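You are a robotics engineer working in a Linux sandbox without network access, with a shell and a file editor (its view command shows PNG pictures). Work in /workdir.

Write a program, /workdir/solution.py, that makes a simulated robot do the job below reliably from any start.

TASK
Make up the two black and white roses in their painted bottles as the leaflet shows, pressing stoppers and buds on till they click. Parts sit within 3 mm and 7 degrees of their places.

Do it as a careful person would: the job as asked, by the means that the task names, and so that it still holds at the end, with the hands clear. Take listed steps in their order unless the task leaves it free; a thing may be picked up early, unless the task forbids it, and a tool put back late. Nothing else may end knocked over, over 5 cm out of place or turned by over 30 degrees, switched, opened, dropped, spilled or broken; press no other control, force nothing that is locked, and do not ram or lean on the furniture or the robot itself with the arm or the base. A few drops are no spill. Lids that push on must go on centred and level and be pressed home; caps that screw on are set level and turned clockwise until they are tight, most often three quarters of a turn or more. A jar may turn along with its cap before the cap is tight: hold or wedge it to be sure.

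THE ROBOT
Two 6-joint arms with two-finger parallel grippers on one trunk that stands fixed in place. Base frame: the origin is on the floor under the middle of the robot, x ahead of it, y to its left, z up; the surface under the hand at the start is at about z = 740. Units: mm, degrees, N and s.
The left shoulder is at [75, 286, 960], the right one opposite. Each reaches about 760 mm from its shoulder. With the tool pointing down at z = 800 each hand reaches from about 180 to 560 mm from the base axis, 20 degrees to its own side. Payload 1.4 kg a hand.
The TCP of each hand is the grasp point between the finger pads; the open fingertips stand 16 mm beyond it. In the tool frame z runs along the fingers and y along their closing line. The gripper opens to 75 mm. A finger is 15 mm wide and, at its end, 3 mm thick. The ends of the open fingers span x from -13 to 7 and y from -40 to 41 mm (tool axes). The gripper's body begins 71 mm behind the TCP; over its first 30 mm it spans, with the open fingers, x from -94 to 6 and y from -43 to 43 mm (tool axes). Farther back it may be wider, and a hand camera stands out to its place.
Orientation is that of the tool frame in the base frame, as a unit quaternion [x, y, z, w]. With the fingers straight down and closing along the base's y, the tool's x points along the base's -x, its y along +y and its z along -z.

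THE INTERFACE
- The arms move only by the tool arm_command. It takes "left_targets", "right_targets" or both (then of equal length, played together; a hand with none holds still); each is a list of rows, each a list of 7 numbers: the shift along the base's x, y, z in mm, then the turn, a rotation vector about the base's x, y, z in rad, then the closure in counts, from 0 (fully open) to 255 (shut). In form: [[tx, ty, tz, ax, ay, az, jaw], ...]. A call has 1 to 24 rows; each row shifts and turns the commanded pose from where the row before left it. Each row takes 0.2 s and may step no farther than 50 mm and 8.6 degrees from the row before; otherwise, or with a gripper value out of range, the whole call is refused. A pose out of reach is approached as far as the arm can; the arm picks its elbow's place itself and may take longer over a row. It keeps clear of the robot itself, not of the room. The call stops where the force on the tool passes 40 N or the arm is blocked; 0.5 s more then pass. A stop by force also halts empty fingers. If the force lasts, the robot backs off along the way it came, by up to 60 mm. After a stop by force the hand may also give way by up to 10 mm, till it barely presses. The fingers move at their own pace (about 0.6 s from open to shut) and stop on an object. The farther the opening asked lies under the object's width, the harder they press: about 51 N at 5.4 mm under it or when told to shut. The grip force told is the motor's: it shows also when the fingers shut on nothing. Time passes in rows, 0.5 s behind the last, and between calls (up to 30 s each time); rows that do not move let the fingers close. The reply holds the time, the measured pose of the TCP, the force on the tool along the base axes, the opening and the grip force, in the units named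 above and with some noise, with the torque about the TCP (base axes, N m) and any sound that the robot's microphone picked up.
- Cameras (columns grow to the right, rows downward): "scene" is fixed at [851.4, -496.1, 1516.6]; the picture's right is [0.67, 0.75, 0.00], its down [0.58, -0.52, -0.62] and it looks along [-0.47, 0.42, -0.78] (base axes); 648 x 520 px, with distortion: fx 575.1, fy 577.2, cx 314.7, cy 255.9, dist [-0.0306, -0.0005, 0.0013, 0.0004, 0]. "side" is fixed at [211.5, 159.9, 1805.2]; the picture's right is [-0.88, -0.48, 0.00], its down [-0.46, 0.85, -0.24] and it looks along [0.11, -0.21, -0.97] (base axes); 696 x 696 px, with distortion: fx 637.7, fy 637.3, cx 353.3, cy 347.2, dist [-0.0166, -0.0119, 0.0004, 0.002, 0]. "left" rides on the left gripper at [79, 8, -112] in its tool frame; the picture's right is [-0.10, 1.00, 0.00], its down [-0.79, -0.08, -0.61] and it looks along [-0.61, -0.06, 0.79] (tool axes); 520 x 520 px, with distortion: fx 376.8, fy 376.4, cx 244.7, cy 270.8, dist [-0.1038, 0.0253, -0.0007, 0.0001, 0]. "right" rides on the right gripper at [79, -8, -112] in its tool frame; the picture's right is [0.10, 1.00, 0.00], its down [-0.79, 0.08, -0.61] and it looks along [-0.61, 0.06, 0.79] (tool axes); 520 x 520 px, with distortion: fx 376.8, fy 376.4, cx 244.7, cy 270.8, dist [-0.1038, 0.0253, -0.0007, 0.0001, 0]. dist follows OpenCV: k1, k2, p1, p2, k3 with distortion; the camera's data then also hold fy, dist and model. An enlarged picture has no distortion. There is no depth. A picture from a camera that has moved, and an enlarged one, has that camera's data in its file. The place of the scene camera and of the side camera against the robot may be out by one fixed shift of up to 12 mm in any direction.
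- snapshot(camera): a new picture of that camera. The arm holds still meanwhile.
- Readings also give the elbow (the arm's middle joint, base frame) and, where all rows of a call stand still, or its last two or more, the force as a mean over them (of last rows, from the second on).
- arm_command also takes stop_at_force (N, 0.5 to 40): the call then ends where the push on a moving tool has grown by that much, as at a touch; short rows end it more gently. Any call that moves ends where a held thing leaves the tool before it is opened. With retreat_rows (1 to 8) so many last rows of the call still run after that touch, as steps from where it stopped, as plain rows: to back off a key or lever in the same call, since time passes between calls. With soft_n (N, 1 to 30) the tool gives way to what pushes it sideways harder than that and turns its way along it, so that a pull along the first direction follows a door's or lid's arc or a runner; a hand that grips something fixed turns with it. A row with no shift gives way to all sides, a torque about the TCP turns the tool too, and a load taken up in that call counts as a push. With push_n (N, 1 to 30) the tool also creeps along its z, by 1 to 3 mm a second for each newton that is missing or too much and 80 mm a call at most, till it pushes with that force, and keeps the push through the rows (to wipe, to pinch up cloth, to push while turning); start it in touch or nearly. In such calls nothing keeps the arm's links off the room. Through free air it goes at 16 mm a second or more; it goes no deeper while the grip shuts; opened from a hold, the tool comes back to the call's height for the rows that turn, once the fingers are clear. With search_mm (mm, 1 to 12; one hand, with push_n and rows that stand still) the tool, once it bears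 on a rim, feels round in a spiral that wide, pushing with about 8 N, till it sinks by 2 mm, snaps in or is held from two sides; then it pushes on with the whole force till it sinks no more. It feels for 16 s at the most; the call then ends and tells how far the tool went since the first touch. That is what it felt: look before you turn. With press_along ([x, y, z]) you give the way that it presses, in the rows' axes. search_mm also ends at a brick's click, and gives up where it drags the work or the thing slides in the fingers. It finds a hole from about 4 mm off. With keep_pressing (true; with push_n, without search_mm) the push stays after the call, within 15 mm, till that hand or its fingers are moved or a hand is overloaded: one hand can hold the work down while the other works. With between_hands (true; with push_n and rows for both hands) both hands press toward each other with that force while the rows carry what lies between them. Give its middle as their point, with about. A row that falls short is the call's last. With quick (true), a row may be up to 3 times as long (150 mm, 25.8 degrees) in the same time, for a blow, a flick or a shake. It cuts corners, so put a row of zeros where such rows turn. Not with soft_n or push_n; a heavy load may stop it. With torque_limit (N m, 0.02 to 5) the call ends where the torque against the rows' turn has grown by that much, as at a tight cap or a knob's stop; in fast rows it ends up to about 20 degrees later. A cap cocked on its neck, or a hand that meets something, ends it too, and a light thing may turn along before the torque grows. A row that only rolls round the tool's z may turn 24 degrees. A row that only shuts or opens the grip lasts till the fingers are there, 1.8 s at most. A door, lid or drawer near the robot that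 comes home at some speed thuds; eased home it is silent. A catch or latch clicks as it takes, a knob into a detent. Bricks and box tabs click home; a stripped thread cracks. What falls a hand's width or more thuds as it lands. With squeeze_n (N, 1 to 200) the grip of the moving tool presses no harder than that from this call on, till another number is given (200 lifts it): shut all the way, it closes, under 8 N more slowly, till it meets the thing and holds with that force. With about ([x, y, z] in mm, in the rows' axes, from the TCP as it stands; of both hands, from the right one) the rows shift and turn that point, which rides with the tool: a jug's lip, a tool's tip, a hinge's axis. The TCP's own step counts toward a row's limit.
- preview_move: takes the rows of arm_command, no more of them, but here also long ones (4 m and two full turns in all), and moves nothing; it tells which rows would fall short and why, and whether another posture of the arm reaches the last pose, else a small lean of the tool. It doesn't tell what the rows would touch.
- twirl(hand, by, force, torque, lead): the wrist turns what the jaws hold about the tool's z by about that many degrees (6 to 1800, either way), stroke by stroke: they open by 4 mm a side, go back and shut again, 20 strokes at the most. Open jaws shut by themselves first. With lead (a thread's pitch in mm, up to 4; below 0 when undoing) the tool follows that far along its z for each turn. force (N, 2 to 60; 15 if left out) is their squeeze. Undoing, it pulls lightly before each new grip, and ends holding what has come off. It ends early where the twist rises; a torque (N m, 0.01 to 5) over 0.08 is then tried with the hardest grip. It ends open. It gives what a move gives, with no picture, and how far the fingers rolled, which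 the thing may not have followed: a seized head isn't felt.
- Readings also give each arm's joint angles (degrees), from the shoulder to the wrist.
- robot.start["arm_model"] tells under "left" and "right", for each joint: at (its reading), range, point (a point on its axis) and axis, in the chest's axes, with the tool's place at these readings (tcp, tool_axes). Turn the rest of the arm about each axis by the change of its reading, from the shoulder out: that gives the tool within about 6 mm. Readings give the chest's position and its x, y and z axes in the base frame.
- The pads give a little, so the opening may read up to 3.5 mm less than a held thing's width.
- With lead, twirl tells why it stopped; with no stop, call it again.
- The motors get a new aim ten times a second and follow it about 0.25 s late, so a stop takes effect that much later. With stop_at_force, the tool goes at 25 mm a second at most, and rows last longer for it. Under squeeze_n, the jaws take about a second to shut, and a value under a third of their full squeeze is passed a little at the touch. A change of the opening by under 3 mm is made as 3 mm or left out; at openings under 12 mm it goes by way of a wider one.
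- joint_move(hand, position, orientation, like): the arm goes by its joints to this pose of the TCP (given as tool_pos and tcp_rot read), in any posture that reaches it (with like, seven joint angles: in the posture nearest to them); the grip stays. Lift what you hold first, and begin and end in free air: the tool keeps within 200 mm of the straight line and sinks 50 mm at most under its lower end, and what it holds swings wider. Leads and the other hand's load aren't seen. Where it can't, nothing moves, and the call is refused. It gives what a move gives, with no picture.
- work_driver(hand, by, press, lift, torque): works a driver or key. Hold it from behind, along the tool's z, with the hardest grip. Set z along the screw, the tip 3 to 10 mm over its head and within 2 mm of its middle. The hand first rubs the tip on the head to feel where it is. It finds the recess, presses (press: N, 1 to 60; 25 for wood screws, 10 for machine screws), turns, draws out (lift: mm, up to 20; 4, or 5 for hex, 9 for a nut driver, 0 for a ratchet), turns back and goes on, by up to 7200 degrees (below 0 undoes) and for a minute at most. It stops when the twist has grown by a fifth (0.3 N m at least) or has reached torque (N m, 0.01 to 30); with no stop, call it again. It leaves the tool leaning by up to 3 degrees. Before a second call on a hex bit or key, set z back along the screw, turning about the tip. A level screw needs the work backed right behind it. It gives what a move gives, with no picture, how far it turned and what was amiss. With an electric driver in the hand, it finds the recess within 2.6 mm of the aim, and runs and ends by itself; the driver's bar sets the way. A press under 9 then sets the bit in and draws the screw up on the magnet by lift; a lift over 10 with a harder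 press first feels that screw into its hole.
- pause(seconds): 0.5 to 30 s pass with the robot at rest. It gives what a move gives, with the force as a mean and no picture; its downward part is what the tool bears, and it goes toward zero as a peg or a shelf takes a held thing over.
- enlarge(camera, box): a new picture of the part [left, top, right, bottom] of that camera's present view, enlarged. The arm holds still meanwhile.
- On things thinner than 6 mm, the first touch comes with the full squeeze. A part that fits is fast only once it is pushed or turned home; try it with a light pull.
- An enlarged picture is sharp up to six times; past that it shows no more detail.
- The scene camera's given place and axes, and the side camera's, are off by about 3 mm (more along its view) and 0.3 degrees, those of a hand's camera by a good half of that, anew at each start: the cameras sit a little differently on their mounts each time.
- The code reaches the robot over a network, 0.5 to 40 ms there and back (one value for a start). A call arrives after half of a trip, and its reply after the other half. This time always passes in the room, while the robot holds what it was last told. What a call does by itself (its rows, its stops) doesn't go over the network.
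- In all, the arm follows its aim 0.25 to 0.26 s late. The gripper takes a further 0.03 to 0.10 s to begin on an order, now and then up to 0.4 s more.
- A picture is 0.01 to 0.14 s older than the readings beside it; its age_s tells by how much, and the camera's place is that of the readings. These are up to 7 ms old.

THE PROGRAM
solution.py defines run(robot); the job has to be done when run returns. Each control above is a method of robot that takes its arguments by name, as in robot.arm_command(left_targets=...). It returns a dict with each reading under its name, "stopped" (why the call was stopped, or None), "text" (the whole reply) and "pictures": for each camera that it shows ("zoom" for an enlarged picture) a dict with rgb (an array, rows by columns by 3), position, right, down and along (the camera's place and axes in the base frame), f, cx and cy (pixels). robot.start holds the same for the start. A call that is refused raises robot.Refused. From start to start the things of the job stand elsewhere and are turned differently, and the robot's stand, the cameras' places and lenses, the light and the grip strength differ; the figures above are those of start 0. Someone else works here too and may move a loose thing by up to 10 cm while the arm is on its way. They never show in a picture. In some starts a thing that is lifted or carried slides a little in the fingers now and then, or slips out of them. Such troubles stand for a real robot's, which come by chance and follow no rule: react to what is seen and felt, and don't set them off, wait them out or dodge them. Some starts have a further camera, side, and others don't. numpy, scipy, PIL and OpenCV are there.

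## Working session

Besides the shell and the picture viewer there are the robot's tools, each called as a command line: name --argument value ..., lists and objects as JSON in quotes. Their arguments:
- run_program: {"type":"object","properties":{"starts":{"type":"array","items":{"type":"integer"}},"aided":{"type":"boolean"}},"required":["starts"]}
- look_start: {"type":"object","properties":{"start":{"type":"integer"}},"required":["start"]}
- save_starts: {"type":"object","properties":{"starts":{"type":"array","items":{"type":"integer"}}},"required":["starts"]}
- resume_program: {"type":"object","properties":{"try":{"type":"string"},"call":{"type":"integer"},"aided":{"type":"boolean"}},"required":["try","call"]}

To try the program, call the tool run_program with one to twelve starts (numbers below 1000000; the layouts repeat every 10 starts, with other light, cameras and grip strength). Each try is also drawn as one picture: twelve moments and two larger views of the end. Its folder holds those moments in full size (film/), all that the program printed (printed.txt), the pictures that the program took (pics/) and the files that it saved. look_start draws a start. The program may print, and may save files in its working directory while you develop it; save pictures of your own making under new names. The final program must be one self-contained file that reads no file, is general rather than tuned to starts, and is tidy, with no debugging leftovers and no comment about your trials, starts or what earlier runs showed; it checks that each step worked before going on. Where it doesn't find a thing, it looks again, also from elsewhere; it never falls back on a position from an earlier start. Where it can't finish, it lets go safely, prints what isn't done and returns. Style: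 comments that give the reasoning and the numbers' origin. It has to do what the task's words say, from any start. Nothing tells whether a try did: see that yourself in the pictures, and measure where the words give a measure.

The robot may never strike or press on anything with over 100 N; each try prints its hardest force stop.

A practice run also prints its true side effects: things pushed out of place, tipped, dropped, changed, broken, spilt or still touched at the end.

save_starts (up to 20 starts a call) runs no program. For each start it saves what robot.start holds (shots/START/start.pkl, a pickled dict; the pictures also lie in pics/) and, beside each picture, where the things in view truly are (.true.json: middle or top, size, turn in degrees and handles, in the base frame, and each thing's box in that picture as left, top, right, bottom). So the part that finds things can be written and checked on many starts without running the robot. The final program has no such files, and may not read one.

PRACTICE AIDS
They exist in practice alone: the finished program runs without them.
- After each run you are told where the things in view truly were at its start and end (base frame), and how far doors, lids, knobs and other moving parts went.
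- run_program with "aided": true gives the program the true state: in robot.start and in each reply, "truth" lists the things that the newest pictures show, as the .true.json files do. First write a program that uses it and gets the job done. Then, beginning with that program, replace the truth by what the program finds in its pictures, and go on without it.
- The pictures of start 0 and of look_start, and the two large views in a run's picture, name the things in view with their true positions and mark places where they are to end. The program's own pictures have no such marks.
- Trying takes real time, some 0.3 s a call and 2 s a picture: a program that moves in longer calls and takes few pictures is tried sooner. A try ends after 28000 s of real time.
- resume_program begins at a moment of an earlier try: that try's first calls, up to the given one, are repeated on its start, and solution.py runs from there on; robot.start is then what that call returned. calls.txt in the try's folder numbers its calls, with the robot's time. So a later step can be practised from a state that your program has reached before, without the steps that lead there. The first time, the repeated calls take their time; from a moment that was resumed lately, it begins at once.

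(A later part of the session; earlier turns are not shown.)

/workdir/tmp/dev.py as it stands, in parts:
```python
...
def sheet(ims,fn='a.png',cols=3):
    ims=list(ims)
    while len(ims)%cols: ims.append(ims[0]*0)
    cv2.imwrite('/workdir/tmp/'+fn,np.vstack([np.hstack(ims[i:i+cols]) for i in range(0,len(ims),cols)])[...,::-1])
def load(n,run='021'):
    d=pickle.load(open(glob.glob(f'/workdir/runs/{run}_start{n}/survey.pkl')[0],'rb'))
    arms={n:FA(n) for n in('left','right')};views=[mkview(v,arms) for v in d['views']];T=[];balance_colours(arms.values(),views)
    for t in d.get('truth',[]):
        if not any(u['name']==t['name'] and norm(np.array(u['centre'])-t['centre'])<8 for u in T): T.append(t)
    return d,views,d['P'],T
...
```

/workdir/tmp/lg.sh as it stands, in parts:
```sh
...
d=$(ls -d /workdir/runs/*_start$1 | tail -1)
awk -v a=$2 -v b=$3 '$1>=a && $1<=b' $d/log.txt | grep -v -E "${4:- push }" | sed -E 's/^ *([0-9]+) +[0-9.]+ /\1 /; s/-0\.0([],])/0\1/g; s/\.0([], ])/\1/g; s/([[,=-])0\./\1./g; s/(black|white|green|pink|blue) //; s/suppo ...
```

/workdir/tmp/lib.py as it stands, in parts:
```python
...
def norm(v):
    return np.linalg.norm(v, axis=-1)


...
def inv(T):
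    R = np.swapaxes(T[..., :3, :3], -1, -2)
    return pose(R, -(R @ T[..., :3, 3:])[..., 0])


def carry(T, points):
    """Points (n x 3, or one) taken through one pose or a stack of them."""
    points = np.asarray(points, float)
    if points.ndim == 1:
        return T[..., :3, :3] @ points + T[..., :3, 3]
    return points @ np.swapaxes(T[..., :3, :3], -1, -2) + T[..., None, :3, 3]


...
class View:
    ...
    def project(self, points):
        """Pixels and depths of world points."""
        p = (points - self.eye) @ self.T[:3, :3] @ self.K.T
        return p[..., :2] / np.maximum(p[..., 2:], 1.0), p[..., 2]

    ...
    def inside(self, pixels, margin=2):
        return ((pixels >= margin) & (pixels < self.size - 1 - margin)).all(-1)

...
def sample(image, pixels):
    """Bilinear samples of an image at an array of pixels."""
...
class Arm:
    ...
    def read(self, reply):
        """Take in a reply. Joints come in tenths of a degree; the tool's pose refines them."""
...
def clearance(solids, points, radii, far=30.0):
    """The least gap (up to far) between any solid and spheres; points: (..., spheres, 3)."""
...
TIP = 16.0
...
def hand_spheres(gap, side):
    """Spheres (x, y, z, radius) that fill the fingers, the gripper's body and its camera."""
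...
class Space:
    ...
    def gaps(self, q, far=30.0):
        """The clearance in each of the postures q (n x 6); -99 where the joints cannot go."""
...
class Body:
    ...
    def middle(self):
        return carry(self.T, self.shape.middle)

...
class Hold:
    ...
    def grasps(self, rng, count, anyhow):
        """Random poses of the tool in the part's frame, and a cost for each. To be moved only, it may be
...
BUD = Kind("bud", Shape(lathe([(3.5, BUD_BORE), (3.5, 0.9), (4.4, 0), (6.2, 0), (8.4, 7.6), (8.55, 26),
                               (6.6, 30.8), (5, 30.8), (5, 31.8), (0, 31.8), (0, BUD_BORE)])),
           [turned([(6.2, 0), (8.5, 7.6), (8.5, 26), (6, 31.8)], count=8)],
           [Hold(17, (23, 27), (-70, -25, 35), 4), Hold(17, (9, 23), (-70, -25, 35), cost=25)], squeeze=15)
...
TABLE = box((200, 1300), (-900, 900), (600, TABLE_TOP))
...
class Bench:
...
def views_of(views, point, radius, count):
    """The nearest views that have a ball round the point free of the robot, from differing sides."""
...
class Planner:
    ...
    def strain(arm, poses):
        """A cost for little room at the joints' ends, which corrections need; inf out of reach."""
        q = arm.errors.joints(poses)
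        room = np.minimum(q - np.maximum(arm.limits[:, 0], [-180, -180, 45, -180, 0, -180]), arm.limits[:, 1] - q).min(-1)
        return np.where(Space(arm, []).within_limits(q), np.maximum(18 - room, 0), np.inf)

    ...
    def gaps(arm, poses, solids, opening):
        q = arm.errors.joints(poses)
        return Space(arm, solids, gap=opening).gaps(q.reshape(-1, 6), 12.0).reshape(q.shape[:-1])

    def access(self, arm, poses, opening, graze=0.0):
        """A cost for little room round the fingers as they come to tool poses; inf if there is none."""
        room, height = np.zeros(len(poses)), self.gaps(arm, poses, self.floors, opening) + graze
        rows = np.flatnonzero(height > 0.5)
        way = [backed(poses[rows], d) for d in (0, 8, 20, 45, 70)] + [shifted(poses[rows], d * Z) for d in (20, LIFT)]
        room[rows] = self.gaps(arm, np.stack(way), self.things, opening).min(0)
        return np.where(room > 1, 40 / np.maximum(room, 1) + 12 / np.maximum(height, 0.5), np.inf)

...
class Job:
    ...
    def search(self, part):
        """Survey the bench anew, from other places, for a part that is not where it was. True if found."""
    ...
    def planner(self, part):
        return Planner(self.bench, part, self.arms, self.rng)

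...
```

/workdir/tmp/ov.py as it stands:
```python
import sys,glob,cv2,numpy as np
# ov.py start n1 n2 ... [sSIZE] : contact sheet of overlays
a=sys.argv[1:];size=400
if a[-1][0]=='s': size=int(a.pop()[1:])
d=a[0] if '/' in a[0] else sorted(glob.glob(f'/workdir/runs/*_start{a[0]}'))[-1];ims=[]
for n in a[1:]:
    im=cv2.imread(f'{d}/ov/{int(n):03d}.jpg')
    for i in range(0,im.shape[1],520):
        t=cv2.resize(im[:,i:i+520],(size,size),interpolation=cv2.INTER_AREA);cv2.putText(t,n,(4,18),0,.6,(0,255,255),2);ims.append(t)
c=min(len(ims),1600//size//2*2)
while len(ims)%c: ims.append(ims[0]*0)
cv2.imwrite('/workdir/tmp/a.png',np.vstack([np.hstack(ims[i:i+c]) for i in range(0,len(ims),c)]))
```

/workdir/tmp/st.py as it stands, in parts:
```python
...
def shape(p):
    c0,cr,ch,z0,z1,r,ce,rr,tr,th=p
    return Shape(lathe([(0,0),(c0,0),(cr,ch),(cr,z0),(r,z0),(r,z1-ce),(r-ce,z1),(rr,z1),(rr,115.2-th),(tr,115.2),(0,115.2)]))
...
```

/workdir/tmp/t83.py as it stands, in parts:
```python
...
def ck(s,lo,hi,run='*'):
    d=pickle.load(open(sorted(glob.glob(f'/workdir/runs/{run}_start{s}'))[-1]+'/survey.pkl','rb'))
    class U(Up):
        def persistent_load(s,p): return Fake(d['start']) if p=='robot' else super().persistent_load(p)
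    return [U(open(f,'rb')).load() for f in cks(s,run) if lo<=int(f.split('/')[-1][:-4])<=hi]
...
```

```bash
cd /workdir/tmp; cat > t152.py <<'E'
from t83 import *
def bite_of(g,h):
    tip=carry(g,TIP*Z);z=g[...,:3,2]
    out=[]
    for a,b in zip(tip.reshape(-1,3),z.reshape(-1,3)):
        t=np.clip(np.linalg.lstsq(np.c_[Z,-b],a,rcond=None)[0][0],*h.heights);out.append((a-t*Z)@b)
    return np.array(out)
if __name__=='__main__':
  for run,s,c in (('031',158,656),('027',78,629),('026',68,969),('031',163,1153),('031',153,831)):
    job,_=ck(s,c,c,run)[0];p=next(p for p in job.bench.parts if not p.done)
    nx=[f for f in sorted(glob.glob(f'/workdir/runs/{run}_start{s}/ov/*.pkl'))]
    Tb=inv(job.bench.board)@p.T
    print(s,p,'in board frame',carry(Tb,p.shape.middle).round(1),'axis',Tb[:3,2],'mid',p.middle.round(),'floor gap %.1f'%clearance(job.planner(p).floors,carry(p.T,p.kind.rim)[None],0.0)[0])
    P=job.planner(p)
    for hold,arm in itertools.product(p.kind.holds[:1],job.arms):
        g,cost=hold.grasps(job.rng,60000,True);picks=p.T@g
        st=P.strain(arm,picks);ok=np.flatnonzero(np.isfinite(st))
        b=bite_of(g[ok],hold);deep=ok[b>2.5]
        for sp in (16,7):
            op=hold.width+sp
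            tips=hand_spheres(op,arm.side)[:6]
            cl=clearance(P.floors,carry(picks[deep],tips[:,:3]),tips[:,3]);tb=clearance([TABLE],carry(picks[deep],tips[:,:3]),tips[:,3])
            r=deep[cl>0.5][:3000]
            h=P.gaps(arm,picks[r],P.floors,op);r2=r[h>0.5]
            ac=P.access(arm,picks[r2],op)
            print('  ',arm.name,sp,'reach',len(ok),'deep',len(deep),'table ok',(tb>0.5).sum(),'tips ok',(cl>0.5).sum(),'hand ok',len(r2),'access',np.isfinite(ac).sum(),'best',np.sort(ac+0.7*st[r2]+cost[r2])[:3])
E
time python3 t152.py
```

```text
158 green calyx in board frame [-148.7   84.1   -0.9] axis [-0.72  0.46  0.51] mid [265. 129. 748.] floor gap -1.5
   left 16 reach 7909 deep 5490 table ok 964 tips ok 25 hand ok 0 access 0 best []
   left 7 reach 7909 deep 5490 table ok 1034 tips ok 37 hand ok 0 access 0 best []
   right 16 reach 8265 deep 5560 table ok 1905 tips ok 47 hand ok 3 access 0 best [inf inf inf]
   right 7 reach 8265 deep 5560 table ok 2013 tips ok 65 hand ok 3 access 0 best [inf inf inf]
78 green calyx in board frame [-148.2   83.9   -0.9] axis [-0.73  0.46  0.5 ] mid [265. 129. 748.] floor gap -1.3
   left 16 reach 7823 deep 5368 table ok 883 tips ok 33 hand ok 3 access 1 best [41.07   inf   inf]
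   left 7 reach 7823 deep 5368 table ok 985 tips ok 44 hand ok 2 access 1 best [41.49   inf]
   right 16 reach 8273 deep 5682 table ok 1964 tips ok 45 hand ok 1 access 0 best [inf]
   right 7 reach 8273 deep 5682 table ok 2086 tips ok 50 hand ok 2 access 0 best [inf inf]
68 green calyx in board frame [-148.6   84.3   -1. ] axis [-0.73  0.47  0.5 ] mid [265. 129. 748.] floor gap -1.3
   left 16 reach 7953 deep 5460 table ok 907 tips ok 21 hand ok 1 access 0 best [inf]
   left 7 reach 7953 deep 5460 table ok 1015 tips ok 36 hand ok 0 access 0 best []
   right 16 reach 8190 deep 5566 table ok 1817 tips ok 43 hand ok 1 access 0 best [inf]
   right 7 reach 8190 deep 5566 table ok 1979 tips ok 64 hand ok 0 access 0 best []
163 black bud in board frame [-149.4   90.8   -0.8] axis [-0.16  0.99  0.01] mid [325. 129. 748.] floor gap -2.4
   left 16 reach 10505 deep 6867 table ok 402 tips ok 0 hand ok 0 access 0 best []
   left 7 reach 10505 deep 6867 table ok 549 tips ok 0 hand ok 0 access 0 best []
   right 16 reach 5198 deep 3392 table ok 169 tips ok 0 hand ok 0 access 0 best []
   right 7 reach 5198 deep 3392 table ok 233 tips ok 0 hand ok 0 access 0 best []
153 black medium cup in board frame [-152.3  302.7    7. ] axis [-0.82 -0.04  0.58] mid [324. 342. 756.] floor gap -1.4
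   left 16 reach 8127 deep 6014 table ok 2319 tips ok 2319 hand ok 1037 access 779 best [4.47 4.48 4.49]
   left 7 reach 8127 deep 6014 table ok 2980 tips ok 2980 hand ok 1244 access 836 best [4.45 4.51 4.52]
   right 16 reach 2867 deep 2156 table ok 19 tips ok 19 hand ok 0 access 0 best []
   right 7 reach 2867 deep 2156 table ok 96 tips ok 96 hand ok 12 access 5 best [42.   43.73 45.9 ]
real	0m9.937s
user	0m8.810s
sys	0m0.717s
```

```bash
cd /workdir; cat src/g_fit.py
```

```text
# --------------------------------------------------------------------------------------
# Fitting a known shape to the edges in calibrated pictures.
# --------------------------------------------------------------------------------------

class Shape:
    """A triangle mesh. Each loft is an array (rings, points, 3) that closes on itself both ways.
    Loops are further edges, drawn on its faces."""

    def __init__(self, *lofts, loops=()):
        self.lines = np.concatenate([np.zeros((2, 0, 3))] + [[loop, np.roll(loop, 1, 0)] for loop in loops], 1)
        self.vertices = np.vstack([loft.reshape(-1, 3) for loft in lofts])
        faces, first = [], 0
        for loft in lofts:
            a = first + np.arange(loft[..., 0].size).reshape(loft.shape[:2])
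            b, d = np.roll(a, -1, 1), np.roll(a, -1, 0)
            c = np.roll(b, -1, 0)
            faces += [np.stack(corners, -1).reshape(-1, 3) for corners in ((a, b, c), (a, c, d))]
            first += a.size
        self.faces = np.vstack(faces)
        self.triangles = self.vertices[self.faces]
        a, b, c = self.triangles.transpose(1, 0, 2)
        normals = np.cross(b - a, c - a)
        self.areas, self.normals = norm(normals) / 2, unit(normals)
        self.offsets = (self.normals * a).sum(1)
        pairs = self.faces[:, [0, 1, 1, 2, 2, 0]].reshape(-1, 2)
        order = np.lexsort(np.sort(pairs, 1).T)
        ends, sides = pairs[order][::2], (order // 3).reshape(-1, 2)
        real = (self.areas[sides] > 0.02).any(1) & (norm(self.vertices[ends[:, 0]] - self.vertices[ends[:, 1]]) > 0.1)
        self.ends, self.sides = ends[real], sides[real]
        self.sharp = angle(*self.normals[self.sides.T]) > 50
        self.middle = (self.vertices.min(0) + self.vertices.max(0)) / 2
        self.radius = norm(self.vertices - self.middle).max()

    def hides(self, eye, points):
        """Which points lie behind a face, by more than the model's own roughness."""
        a, b, c = (self.triangles[(self.normals @ eye > self.offsets + 0.5) & (self.areas > 0.02)] - eye).transpose(1, 0, 2)
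        duals = np.array([np.cross(b, c), np.cross(c, a), np.cross(a, b)]) / (a * np.cross(b, c)).sum(1)[:, None]
        rays = points - eye
        shares = (rays - 0.8 * unit(rays)).astype(np.float32) @ duals.transpose(0, 2, 1).astype(np.float32)
        return ((shares.min(0) > 0) & (shares.sum(0) > 1)).any(1)


class Body:
    """A shape at a pose. tint is the colour of its surface, if it has only one."""

    def __init__(self, shape, T, tint=None):
        self.shape, self.T, self.tint = shape, T, tint

    @property
    def middle(self):
        return carry(self.T, self.shape.middle)

    def hides(self, eye, points):
        hidden = np.zeros(len(points), bool)
        rays = unit(points - eye)
        near = norm(np.cross(rays, self.middle - eye)) < self.shape.radius
        if near.any():
            hidden[near] = self.shape.hides(carry(inv(self.T), eye), carry(inv(self.T), points[near]))
        return hidden

    def outline(self, view, others=(), count=300):
        """Points spread over the edges that the view shows of it, and the edges' directions there.
        These run so that a face of the body is seen on their left."""
        shape = self.shape
        eye = carry(inv(self.T), view.eye)
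        one, two = (shape.normals @ eye > shape.offsets)[shape.sides.T]
        ends = np.where(one[:, None], shape.ends, shape.ends[:, ::-1])[(one != two) | (one & shape.sharp)]
        start, end = np.concatenate([shape.vertices[ends.T], shape.lines], 1)
        along = start + np.linspace(0, 1, 7)[:, None, None] * (end - start)
        in_view = view.inside(view.project(carry(self.T, along))[0]).any(0)
        lengths = norm(np.cross(end - start, unit(start - eye))) * (in_view + 1e-6)
        marks = (np.arange(count) + 0.5) / count * lengths.sum()
        edge = np.searchsorted(np.cumsum(lengths), marks)
        left = (np.cumsum(lengths)[edge] - marks) / lengths[edge]
        points = carry(self.T, end[edge] - left[:, None] * (end - start)[edge])
        ways = unit(end - start)[edge] @ self.T[:3, :3].T
        pixels, depth = view.project(points)
        keep = np.flatnonzero(view.inside(pixels, 4) & (depth > 20))
        for thing in (self, *others):
            keep = keep[~thing.hides(view.eye, points[keep])]
        for solid in view.screens:
            keep = keep[~solid.hides(view.eye, points[keep], 0.7)]
        return points[keep], ways[keep]


def nearby_edges(view, points, ways, reach, colour):
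    """For each point: the way across its edge as the view sees it, the distances (mm) that way to
    the few best edges in the picture, their strengths (0 to 1), and the size of a pixel. An edge
    without the colour on the body's side is probably not the body's, and counts less."""
    pixels, depth = view.project(points)
    across = unit(np.cross(ways, points - view.eye))
    normals = view.project(points + 0.1 * across)[0] - pixels
    tangents = unit(view.project(points + 0.1 * ways)[0] - pixels)
    normals -= (normals * tangents).sum(1)[:, None] * tangents
    pixel, normals = 0.1 / norm(normals), unit(normals)
    span = int(np.clip(reach / np.median(pixel), 5, 90))
    spots = pixels[:, None] + np.arange(-span, span + 1)[:, None] * normals[:, None]
    xx, xy, yy = np.moveaxis(sample(view.slopes, spots), -1, 0) * view.inside(spots)
    nx, ny = normals.T[..., None].astype(np.float32)
    power = np.maximum(nx * nx * xx + 2 * nx * ny * xy + ny * ny * yy, 0)
    before, here, after = (np.sqrt(power[:, cut]) for cut in (slice(-2), slice(1, -1), slice(2, None)))
    peak = (here > before) & (here >= after) & (here > 0.6) & (power > 0.8 * (xx + yy))[:, 1:-1]
    where = np.arange(1 - span, span) + (after - before) / np.maximum(4 * here - 2 * before - 2 * after, 1e-6)
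    strength = np.where(peak, here ** 2 / (1 + here ** 2), 0)
    if colour:
        mask, aside = view.mask(colour, 35).astype(np.float32), ((1.7 + 0.3 / pixel)[:, None] * normals)[:, None]
        strength *= 0.25 + 0.75 * sample(mask, spots + aside)[:, 1:-1]
    best = np.argsort(-strength * (1 - 0.3 * np.abs(np.linspace(-1, 1, 2 * span - 1))), 1)[:, :7]
    return (across, np.take_along_axis(where, best, 1).clip(-span, span) * pixel[:, None],
            np.take_along_axis(strength, best, 1), pixel)


def likely_shifts(across, where, strength, reach):
    """The three sideways shifts at which an outline meets most edges, and their odds. Where edges
    run side by side, small steps from the expected place would end on the wrong ones."""
    steps = np.linspace(-reach, reach, 25, dtype=np.float32)
    shifts = np.stack(grid(steps, steps), 1)
    off = where.astype(np.float32) - (shifts @ across.T.astype(np.float32))[..., None]
    near = np.maximum(1 - (off / max(0.7, reach / 7)) ** 2, 0)
    score = (strength.astype(np.float32) * near).max(2).mean(1) - 0.03 * (norm(shifts) / reach) ** 2
    score = score.reshape(25, 25).astype(np.float32)
    score = np.where(score == cv2.dilate(score, np.ones((3, 3))), score, -1).ravel()
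    best = np.argsort(-score)[:3]
    odds = np.exp(8 * score[best].astype(float))
    return shifts[best], odds / odds.sum()


def fit(bodies, views, spreads, others=(), reach=4.0, starts=20, rounds=3):
    """Move the bodies till their edges lie on those in the views.

    spreads: for each body, how far off it may be (6 x 6 covariance of a nudge about its middle).
    Each view may also be off sideways by its own doubt; the bodies share that, so they are found
    more exactly against each other than against the room. Leaves on each body its support (the
    share of its outline that met an edge, less the share that would by chance), and for each view
    that share (supports) and how much of the outline was in it (seen). Returns how far the bodies
    appear shifted in each view.
    """
    rng = np.random.default_rng(0)
    pairs = list(itertools.product(range(len(bodies)), range(len(views))))
    # The unknowns: a nudge for each body, a slip for each view, and a depth for each pair of them.
    slips = 6 * len(bodies)
    depths = slips + 2 * len(views)
    spread = block_diag(*spreads, *[view.doubt ** 2 * np.eye(2) for view in views], np.eye(len(pairs)))
    moved = np.zeros(len(spread))
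    for body in bodies:
        body.support, body.supports, body.seen = 0.0, np.zeros(len(views)), np.zeros(len(views))
    for count in range(rounds):
        rows, guesses = [], []
        for n, (b, v) in enumerate(pairs):
            body, view = bodies[b], views[v]
            points, ways = body.outline(view, [*others, *(other for other in bodies if other is not body)])
            if len(points) < 8:
                continue
            # Apparent size says little of distance: 0.1 mm in the model is 3% of the stem's radius.
            sight = points.mean(0) - view.eye
            girth = np.sqrt(max(np.linalg.eigvalsh(np.cov(np.cross(points, unit(sight)).T))[1], 9))
            spread[depths + n, depths + n] = 1 + (0.12 * norm(sight) / girth) ** 2
            axes, own = np.c_[view.T[:3, :2], unit(sight)], [slips + 2 * v, slips + 2 * v + 1, depths + n]
            across, where, strength, pixel = nearby_edges(view, points + axes @ moved[own], ways, reach, body.tint)
            note("slip", body, view, axes @ moved[own])
            A = np.zeros((len(points), len(spread)))
            A[:, 6 * b:6 * b + 6] = np.c_[across, np.radians(np.cross(points - body.middle, across))]
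            A[:, own] = across @ axes
            fine = np.hypot(0.55 * pixel, 0.1 + 0.002 * body.shape.radius)
            rows.append((A, where, strength, fine, np.full(len(A), n), np.maximum(reach, 5 * pixel)))
            shifts, odds = likely_shifts(across[::2] @ axes[:, :2], where[::2], strength[::2], reach)
            guesses.append(shifts[np.r_[0, rng.choice(3, 60, p=odds)]] @ (across @ axes[:, :2]).T)
        if not rows:
            break
        A, where, strength, fine, pair, span = map(np.concatenate, zip(*rows))
        firm, squares = np.linalg.inv(spread), (A[:, :, None] * A[:, None]).reshape(len(A), -1)
        # Several starts, each narrowing from its own width: the present poses, poses scattered as
        # far as the search reaches, and those that give the likely shifts in all views.
        x = rng.multivariate_normal(0 * moved, spread, starts if count == 0 else 4)
        x *= np.minimum(1, 0.5 * reach / np.maximum((x @ A.T).std(1), 1e-6))[:, None]
        x[:2] = 0
        wide = np.r_[0.05, 0.5, rng.uniform(0.1, 0.4, len(x) - 2)] * reach
        guesses = np.hstack(guesses)
        guesses = guesses[np.sort(np.unique(guesses @ rng.normal(size=len(A)), return_index=True)[1])[:starts]]
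        x = np.vstack([x, np.linalg.solve(A.T @ A + firm, (guesses @ A - moved @ firm).T).T])
        wide = np.r_[wide, np.full(len(guesses), 0.1 * reach)][:, None]
        for step in range(14):
            width = np.maximum(fine, wide * 0.75 ** step * (step < 12))
            off = where - (x @ A.T)[..., None]
            like = strength * np.exp(-0.5 * (off / width[..., None]) ** 2)
            total = like.sum(2)
            # Neighbouring points err alike, so some eight of them count as one measurement.
            weight = 1 / (0.15 + total) / width ** 2 / 8
            H = ((weight * total) @ squares).reshape(len(x), len(moved), -1) + firm
            pull = (weight * (like * off).sum(2)) @ A - (x + moved) @ firm
            x += np.linalg.solve(H, pull[..., None])[..., 0]
        best = np.argmax(np.log1p(total / 0.3).sum(1) / 8 - 0.5 * (((x + moved) @ firm) * (x + moved)).sum(1))
        moved += x[best]
        met = (strength * (np.abs(off[best]) < 2 * fine[:, None])).max(1) - np.minimum(strength.sum(1) * fine / span, 0.5)
        met, seen = (np.bincount(pair, weights, len(pairs)).reshape(len(bodies), -1) for weights in (met, None))
        for b, body in enumerate(bodies):
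            step = x[best, 6 * b:6 * b + 6]
            body.T = nudged(body.T, np.r_[step[:3] + (np.eye(3) - turn(step[3:])) @ (body.middle - body.T[:3, 3]), step[3:]])
            body.support, body.supports = met[b].sum() / max(seen[b].sum(), 40), met[b] / np.maximum(seen[b], 20)
            body.seen = seen[b] / 300
        reach = max(0.6 * reach, 2.0)
    return [view.T[:3, :2] @ slip for view, slip in zip(views, moved[slips:depths].reshape(-1, 2))]


def loose(shift, tilt, spin=None, T=np.eye(4)):
    """A covariance of so many mm (one number, or one for each axis of T) and degrees."""
    sizes = np.r_[np.ones(3) * shift, np.ones(2) * tilt, tilt if spin is None else spin]
    axes = block_diag(T[:3, :3], T[:3, :3])
    return axes @ np.diag(sizes ** 2.0) @ axes.T
```

```bash
cd /workdir/tmp; cat > t153.py <<'E'
from t83 import *
for s in (158,163,153,152):
    d,views,P,T=load(s,'031');job,_=ck(s,0,100,'031')[0];B=job.bench.board
    out=[]
    for name,a,b in (('near L',(-142,60,0),(-142,300,0)),('near R',(-142,-300,0),(-142,-60,0)),('far L',(149,60,0),(149,300,0)),('far R',(149,-300,0),(149,-60,0)),('left',(-100,359,0),(100,359,0)),('right',(-100,-359,0),(100,-359,0))):
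        pts=np.linspace(a,b,120).astype(float);n=X if a[0]==b[0] else Y
        offs=np.arange(-6,6.1,.25);zs=np.arange(-3,3.1,.5);sc=np.zeros((len(zs),len(offs)))
        for v in views:
            for i,z in enumerate(zs):
                W=carry(B,pts[None]+offs[:,None,None]*n+z*Z);px,dep=v.project(W.reshape(-1,3))
                ok=v.inside(px,4)&(dep>50)&(dep<450)&(sample(v.clear,px)>0)
                S=sample(v.slopes,px);e=np.sqrt(np.maximum(S[:,0]+S[:,2],0));sc[i]+=(np.minimum(e,4)*ok).reshape(len(offs),-1).sum(1)
        i,j=np.unravel_index(sc.argmax(),sc.shape);out.append('%s %.1f z%.1f'%(name,(pts[0]@n)+offs[j],zs[i]))
    print(s,out)
E
time python3 t153.py
```

```text
158 ['near L -141.2 z-3.0', 'near R -140.0 z-0.5', 'far L 155.0 z3.0', 'far R 155.0 z3.0', 'left 360.0 z-1.5', 'right -360.0 z-1.0']
163 ['near L -140.2 z0.5', 'near R -139.8 z0.0', 'far L 155.0 z3.0', 'far R 155.0 z3.0', 'left 360.5 z-0.5', 'right -358.8 z0.0']
153 ['near L -139.5 z1.0', 'near R -140.0 z0.0', 'far L 155.0 z3.0', 'far R 155.0 z3.0', 'left 359.0 z0.0', 'right -359.0 z1.0']
152 ['near L -140.5 z-1.5', 'near R -140.2 z0.0', 'far L 155.0 z3.0', 'far R 155.0 z3.0', 'left 360.0 z0.0', 'right -360.8 z-1.5']
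real	0m9.017s
user	0m8.634s
sys	0m0.352s
```

```bash
cd /workdir/tmp; sed -i 's/(149,60,0),(149,300,0)/(158,60,0),(158,300,0)/; s/(149,-300,0),(149,-60,0)/(158,-300,0),(158,-60,0)/; s/offs=np.arange(-6,6.1,.25)/offs=np.arange(-14,14.1,.25)/; s/for s in (158,163,153,152)/for s in (158,163,153,152,150,154,155)/' t153.py; time python3 t153.py
cat > t154.py <<'E'
from t83 import *
d,views,P,T=load(163,'031');job,_=ck(163,0,100,'031')[0];B=job.bench.board
ims=[]
for v in views_of(views,carry(B,[150,120,0]),20,3):
    im=v.rgb.copy()
    for x,c in ((150,(255,0,0)),(160,(0,255,0))):
        for p in v.project(carry(B,np.linspace((x,-360,0),(x,360,0),60)))[0]: cv2.circle(im,(int(p[0]),int(p[1])),1,c,-1)
    ims.append(im)
sheet(ims)
E
python3 t154.py
```

```text
158 ['near L -141.2 z-3.0', 'near R -140.0 z-0.5', 'far L 161.2 z-2.5', 'far R 160.0 z-1.0', 'left 360.0 z-1.5', 'right -360.0 z-1.0']
163 ['near L -140.2 z0.5', 'near R -139.8 z0.0', 'far L 160.2 z-1.5', 'far R 159.0 z0.0', 'left 360.5 z-0.5', 'right -358.8 z0.0']
153 ['near L -139.5 z1.0', 'near R -140.0 z0.0', 'far L 159.2 z-1.5', 'far R 159.2 z-1.0', 'left 359.0 z0.0', 'right -359.0 z1.0']
152 ['near L -140.5 z-1.5', 'near R -140.2 z0.0', 'far L 161.5 z-2.5', 'far R 161.5 z-3.0', 'left 360.0 z0.0', 'right -360.8 z-1.5']
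150 ['near L -141.5 z-3.0', 'near R -140.0 z0.0', 'far L 160.5 z-2.0', 'far R 159.8 z-1.0', 'left 360.0 z0.5', 'right -359.8 z-1.0']
154 ['near L -139.8 z0.0', 'near R -139.8 z0.0', 'far L 160.8 z-3.0', 'far R 159.5 z-0.5', 'left 359.5 z-0.5', 'right -359.8 z-1.0']
155 ['near L -139.5 z0.5', 'near R -139.2 z-1.0', 'far L 159.5 z-1.5', 'far R 158.8 z0.0', 'left 358.2 z0.0', 'right -359.0 z-1.0']
real	0m29.480s
user	0m29.121s
sys	0m0.316s
```

View /workdir/tmp/a.png

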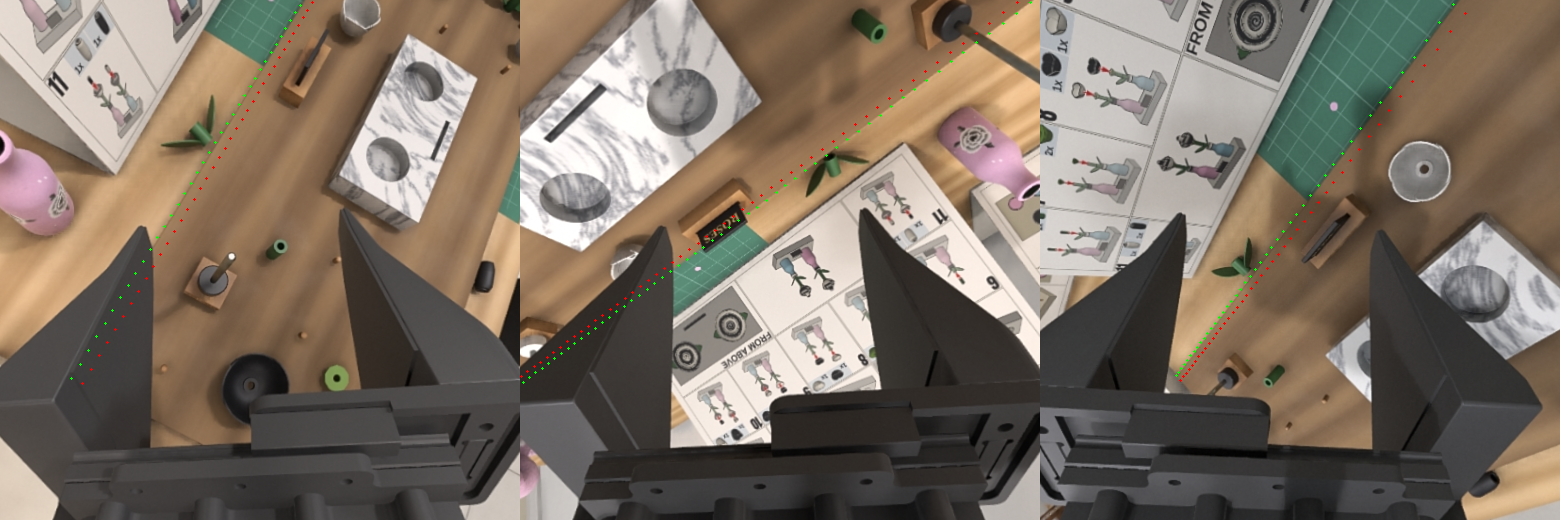

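```bash
cd /workdir/tmp; cat ed.py; cat > t155.py <<'E'
import re
from t83 import *
def bite(grip,hs):
    p=carry(grip,np.outer(np.linspace(*hs,9),Z));p=p[np.abs(p[:,0])<6]
    return (TIP-p[:,2]).max(initial=-9)
B=Bench();rows=[]
for d in sorted(glob.glob('/workdir/runs/02[679]_start*')+glob.glob('/workdir/runs/031_start*')):
    L=open(d+'/log.txt').read().split('\n')
    for i,l in enumerate(L):
        m=re.match(r' *(\d+) +\S+ grip (\w+) (bud|calyx|\w+ cup) .*support=\[(\S+),(\S+)\].*gap=(\S+) #(\d+)',l)
        if not m: continue
        o=pickle.load(open(d+'/ov/%03d.pkl'%int(m[7]),'rb'));part=B.parts[o['part']];T=o['T'][o['part']+1]
        tool=min(o['tools'],key=lambda t:norm(t[:3,3]-T[:3,3]))
        hs=(min(h.heights[0] for h in part.kind.holds),min(26 if part.kind is BUD else 99,max(h.heights[1] for h in part.kind.holds)))
        rest=[]
        for x in L[i+1:]:
            if ' attempt ' in x: break
            rest.append(x)
        rest='\n'.join(rest)
        rows.append((bite(inv(tool)@T,hs),m[3],d.split('/')[-1],int(m[1]),float(m[5]),float(m[6])/part.kind.holds[0].width,bool(re.search('slid in|slipped',rest)),' compare ' in rest))
rows.sort()
print(len(rows),np.percentile([r[0] for r in rows],[5,10,25,50,75]))
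for r in rows[:36]+[r for r in rows[36:] if r[6]]: print('%.1f %s %s %d S%.2f g%.2f'%r[:6],'SLIP'*r[6],'rose'*r[7])
E
time python3 t155.py
```

```text
def sub(fn,*pairs):
    s=open(fn).read()
    for a,b in zip(pairs[::2],pairs[1::2]):
        assert a in s,(fn,a)
        s=s.replace(a,b)
    open(fn,'w').write(s)
def between(fn,a,b,new):
    s=open(fn).read();i=s.index(a);j=s.index(b,i+1) if b else len(s)
    open(fn,'w').write(s[:i]+new+s[j:])
520 [0.99 2.29 3.47 4.37 5.28]
-1.6 bud 031_start163 1177 S0.31 g0.87 SLIP rose
-1.1 bud 029_start142 1338 S0.47 g0.95  rose
-0.9 bud 026_start63 1544 S0.80 g0.93  rose
-0.9 bud 027_start70 1253 S0.76 g0.94  rose
-0.8 medium cup 031_start153 856 S0.53 g0.96 SLIP rose
-0.8 medium cup 026_start63 1358 S0.63 g0.96  rose
-0.6 calyx 027_start78 644 S0.24 g0.81  
-0.6 bud 026_start66 1096 S0.73 g0.91  rose
-0.5 bud 031_start159 1229 S0.50 g0.92  rose
-0.4 calyx 031_start158 679 S0.18 g0.83 SLIP 
-0.4 bud 031_start165 1066 S0.51 g0.94  rose
-0.4 bud 026_start62 1477 S0.45 g0.94  rose
-0.2 bud 026_start61 1287 S0.68 g0.92  rose
-0.2 bud 026_start64 1045 S0.78 g0.92  rose
0.0 bud 026_start61 1333 S0.72 g0.92  rose
0.1 bud 026_start66 1170 S0.76 g0.92  rose
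0.1 bud 029_start146 1115 S0.71 g0.93  rose
0.1 bud 026_start56 1028 S0.69 g0.93  rose
0.2 bud 026_start53 1320 S0.59 g0.95  
0.2 bud 031_start154 990 S0.70 g0.92  rose
0.2 calyx 026_start68 982 S0.82 g0.95  
0.4 bud 026_start64 982 S0.73 g0.92  rose
0.5 bud 029_start144 1029 S0.79 g0.95  rose
0.7 bud 031_start154 934 S0.76 g0.94  rose
0.7 bud 027_start78 1228 S0.50 g0.96  
1.0 bud 026_start67 1332 S0.58 g0.93  rose
1.0 bud 029_start143 1424 S0.54 g0.92  rose
1.0 small cup 026_start67 1144 S0.64 g0.93  rose
1.2 bud 029_start143 1345 S0.78 g0.94  rose
1.2 bud 027_start77 1199 S0.72 g0.94  rose
1.3 bud 027_start73 1283 S0.55 g0.92  
1.3 bud 027_start74 1434 S0.80 g0.95  
1.3 bud 029_start149 1109 S0.76 g0.95  rose
1.4 bud 031_start155 1359 S0.49 g0.94  rose
1.5 bud 029_start147 1246 S0.78 g0.95  
1.5 bud 027_start73 1447 S0.50 g0.94  
3.4 large cup 029_start141 780 S0.57 g0.95 SLIP 
6.0 medium cup 029_start140 1037 S0.53 g0.95 SLIP 
real	0m1.962s
user	0m0.975s
sys	0m0.219s
```

```bash
cd /workdir; for a in "029_start142 1338" "027_start70 1253" "026_start66 1096" "031_start159 1229" "031_start165 1066" "026_start62 1477" "026_start61 1333" "026_start64 1045"; do set -- $a; awk -v b=$2 '$1>=b-28 && $1<=b' runs/$1/log.txt | grep -E " plan | at grasp| grip | inspect" | sed -E 's/^ *([0-9]+) +[0-9.]+ /\1 /; s/goal=.*//; s/support=//; s/seen=\S+//' | tr '\n' '|' | cut -c1-330; echo; done; python3 tmp/ov.py runs/029_start142 $(awk '$1==1338 && $3=="grip"{print $NF}' runs/029_start142/log.txt | tr -d '#') $(awk '$1>1338 && $3=="compare"{print $NF; exit}' runs/029_start142/log.txt | tr -d '#') s390
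```

```text
1330 inspect white bud [0.68,0.46] moved=[-0.0,1.1,-0.3] tilt=90.1 #146|1330 plan white bud arm=right pitch=-67.8 width=17.0 opening=33.0 drop=0.5 cost=40.6 |1335 at grasp  miss=[-0.0,-0.8,-0.6,-0.7,-0.2,0.5] |1338 grip white bud [0.47,0.47]  moved=[-0.3,2.0,0.4,-2.0,-1.3,4.5] gap=16.1 #148|

1235 inspect white bud [0.68,0.48] moved=[-1.3,0.0,-2.1] tilt=90.0 #132|1235 plan white bud arm=left pitch=-66.4 width=17.0 opening=24.0 drop=0.5 cost=66.7 |1250 at grasp  miss=[0.3,1.2,-2.9,-0.5,1.2,-0.1] |1253 grip white bud [0.76,0.76]  moved=[2.8,-0.3,-1.2,0.7,-0.2,-1.2] gap=16.0 #134|

1088 inspect black bud [0.48,0.66] moved=[-0.3,-0.2,0.7] tilt=89.9 #118|1088 plan black bud arm=left pitch=-54.9 width=17.0 opening=33.0 drop=0.5 cost=41.8 |1093 at grasp  miss=[-0.3,-1.0,-1.0,0.6,-0.5,0.1] |1096 grip black bud [0.73,0.73]  moved=[0.4,-0.8,0.8,1.0,0.9,-2.0] gap=15.5 #120|

1219 inspect white bud [0.48,0.65] moved=[-0.3,-0.4,-0.7] tilt=90.4 #134|1219 plan white bud arm=right pitch=-65.6 width=17.0 opening=24.0 drop=0.5 cost=67.6 |1226 at grasp  miss=[-0.6,0.3,-0.9,0.2,-0.4,-0.5] |1229 grip white bud [0.5,0.5]  moved=[0.0,-0.2,-0.1,0.2,-1.4,0.1] gap=15.7 #136|

1057 inspect white bud [0.64,0.41] moved=[-0.6,0.4,-0.4] tilt=90.2 #127|1057 plan white bud arm=right pitch=-67.5 width=17.0 opening=33.0 drop=0.5 cost=49.4 |1063 at grasp  miss=[0.1,0.3,-0.8,-0.6,-0.2,0.3] |1066 grip white bud [0.51,0.51]  moved=[1.8,0.3,0.2,0.1,3.3,0.1] gap=16.0 #129|

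1469 inspect white bud [0.56,0.37] moved=[1.5,1.2,-1.6] tilt=90.1 #154|1469 plan white bud arm=right pitch=-67.5 width=17.0 opening=33.0 drop=0.5 cost=45.1 |1474 at grasp  miss=[0.0,0.5,-0.4,-0.3,-0.8,0.2] |1477 grip white bud [0.45,0.45]  moved=[0.7,0.1,0.5,-0.3,0.4,0.1] gap=16.0 #156|

1325 inspect white bud [0.7,0.48] moved=[0.4,2.0,-1.7] tilt=90.5 #146|1325 plan white bud arm=right pitch=-64.4 width=17.0 opening=33.0 drop=0.5 cost=86.1 |1330 at grasp  miss=[-0.6,0.7,-0.9,-0.2,-0.4,-0.1] |1333 grip white bud [0.72,0.72]  moved=[0.8,0.4,0.1,0.1,-0.5,-0.3] gap=15.7 #148|

1029 inspect white bud [0.69,0.5] moved=[1.4,0.9,-0.3] tilt=90.8 #121|1029 plan white bud arm=right pitch=-65.3 width=17.0 opening=33.0 drop=0.5 cost=45.8 |1042 at grasp  miss=[0.2,-0.7,-0.2,-1.0,-0.2,-0.6] |1045 grip white bud [0.78,0.78]  moved=[1.2,-0.4,0.8,0.2,-1.3,-0.5] gap=15.7 #123|
```

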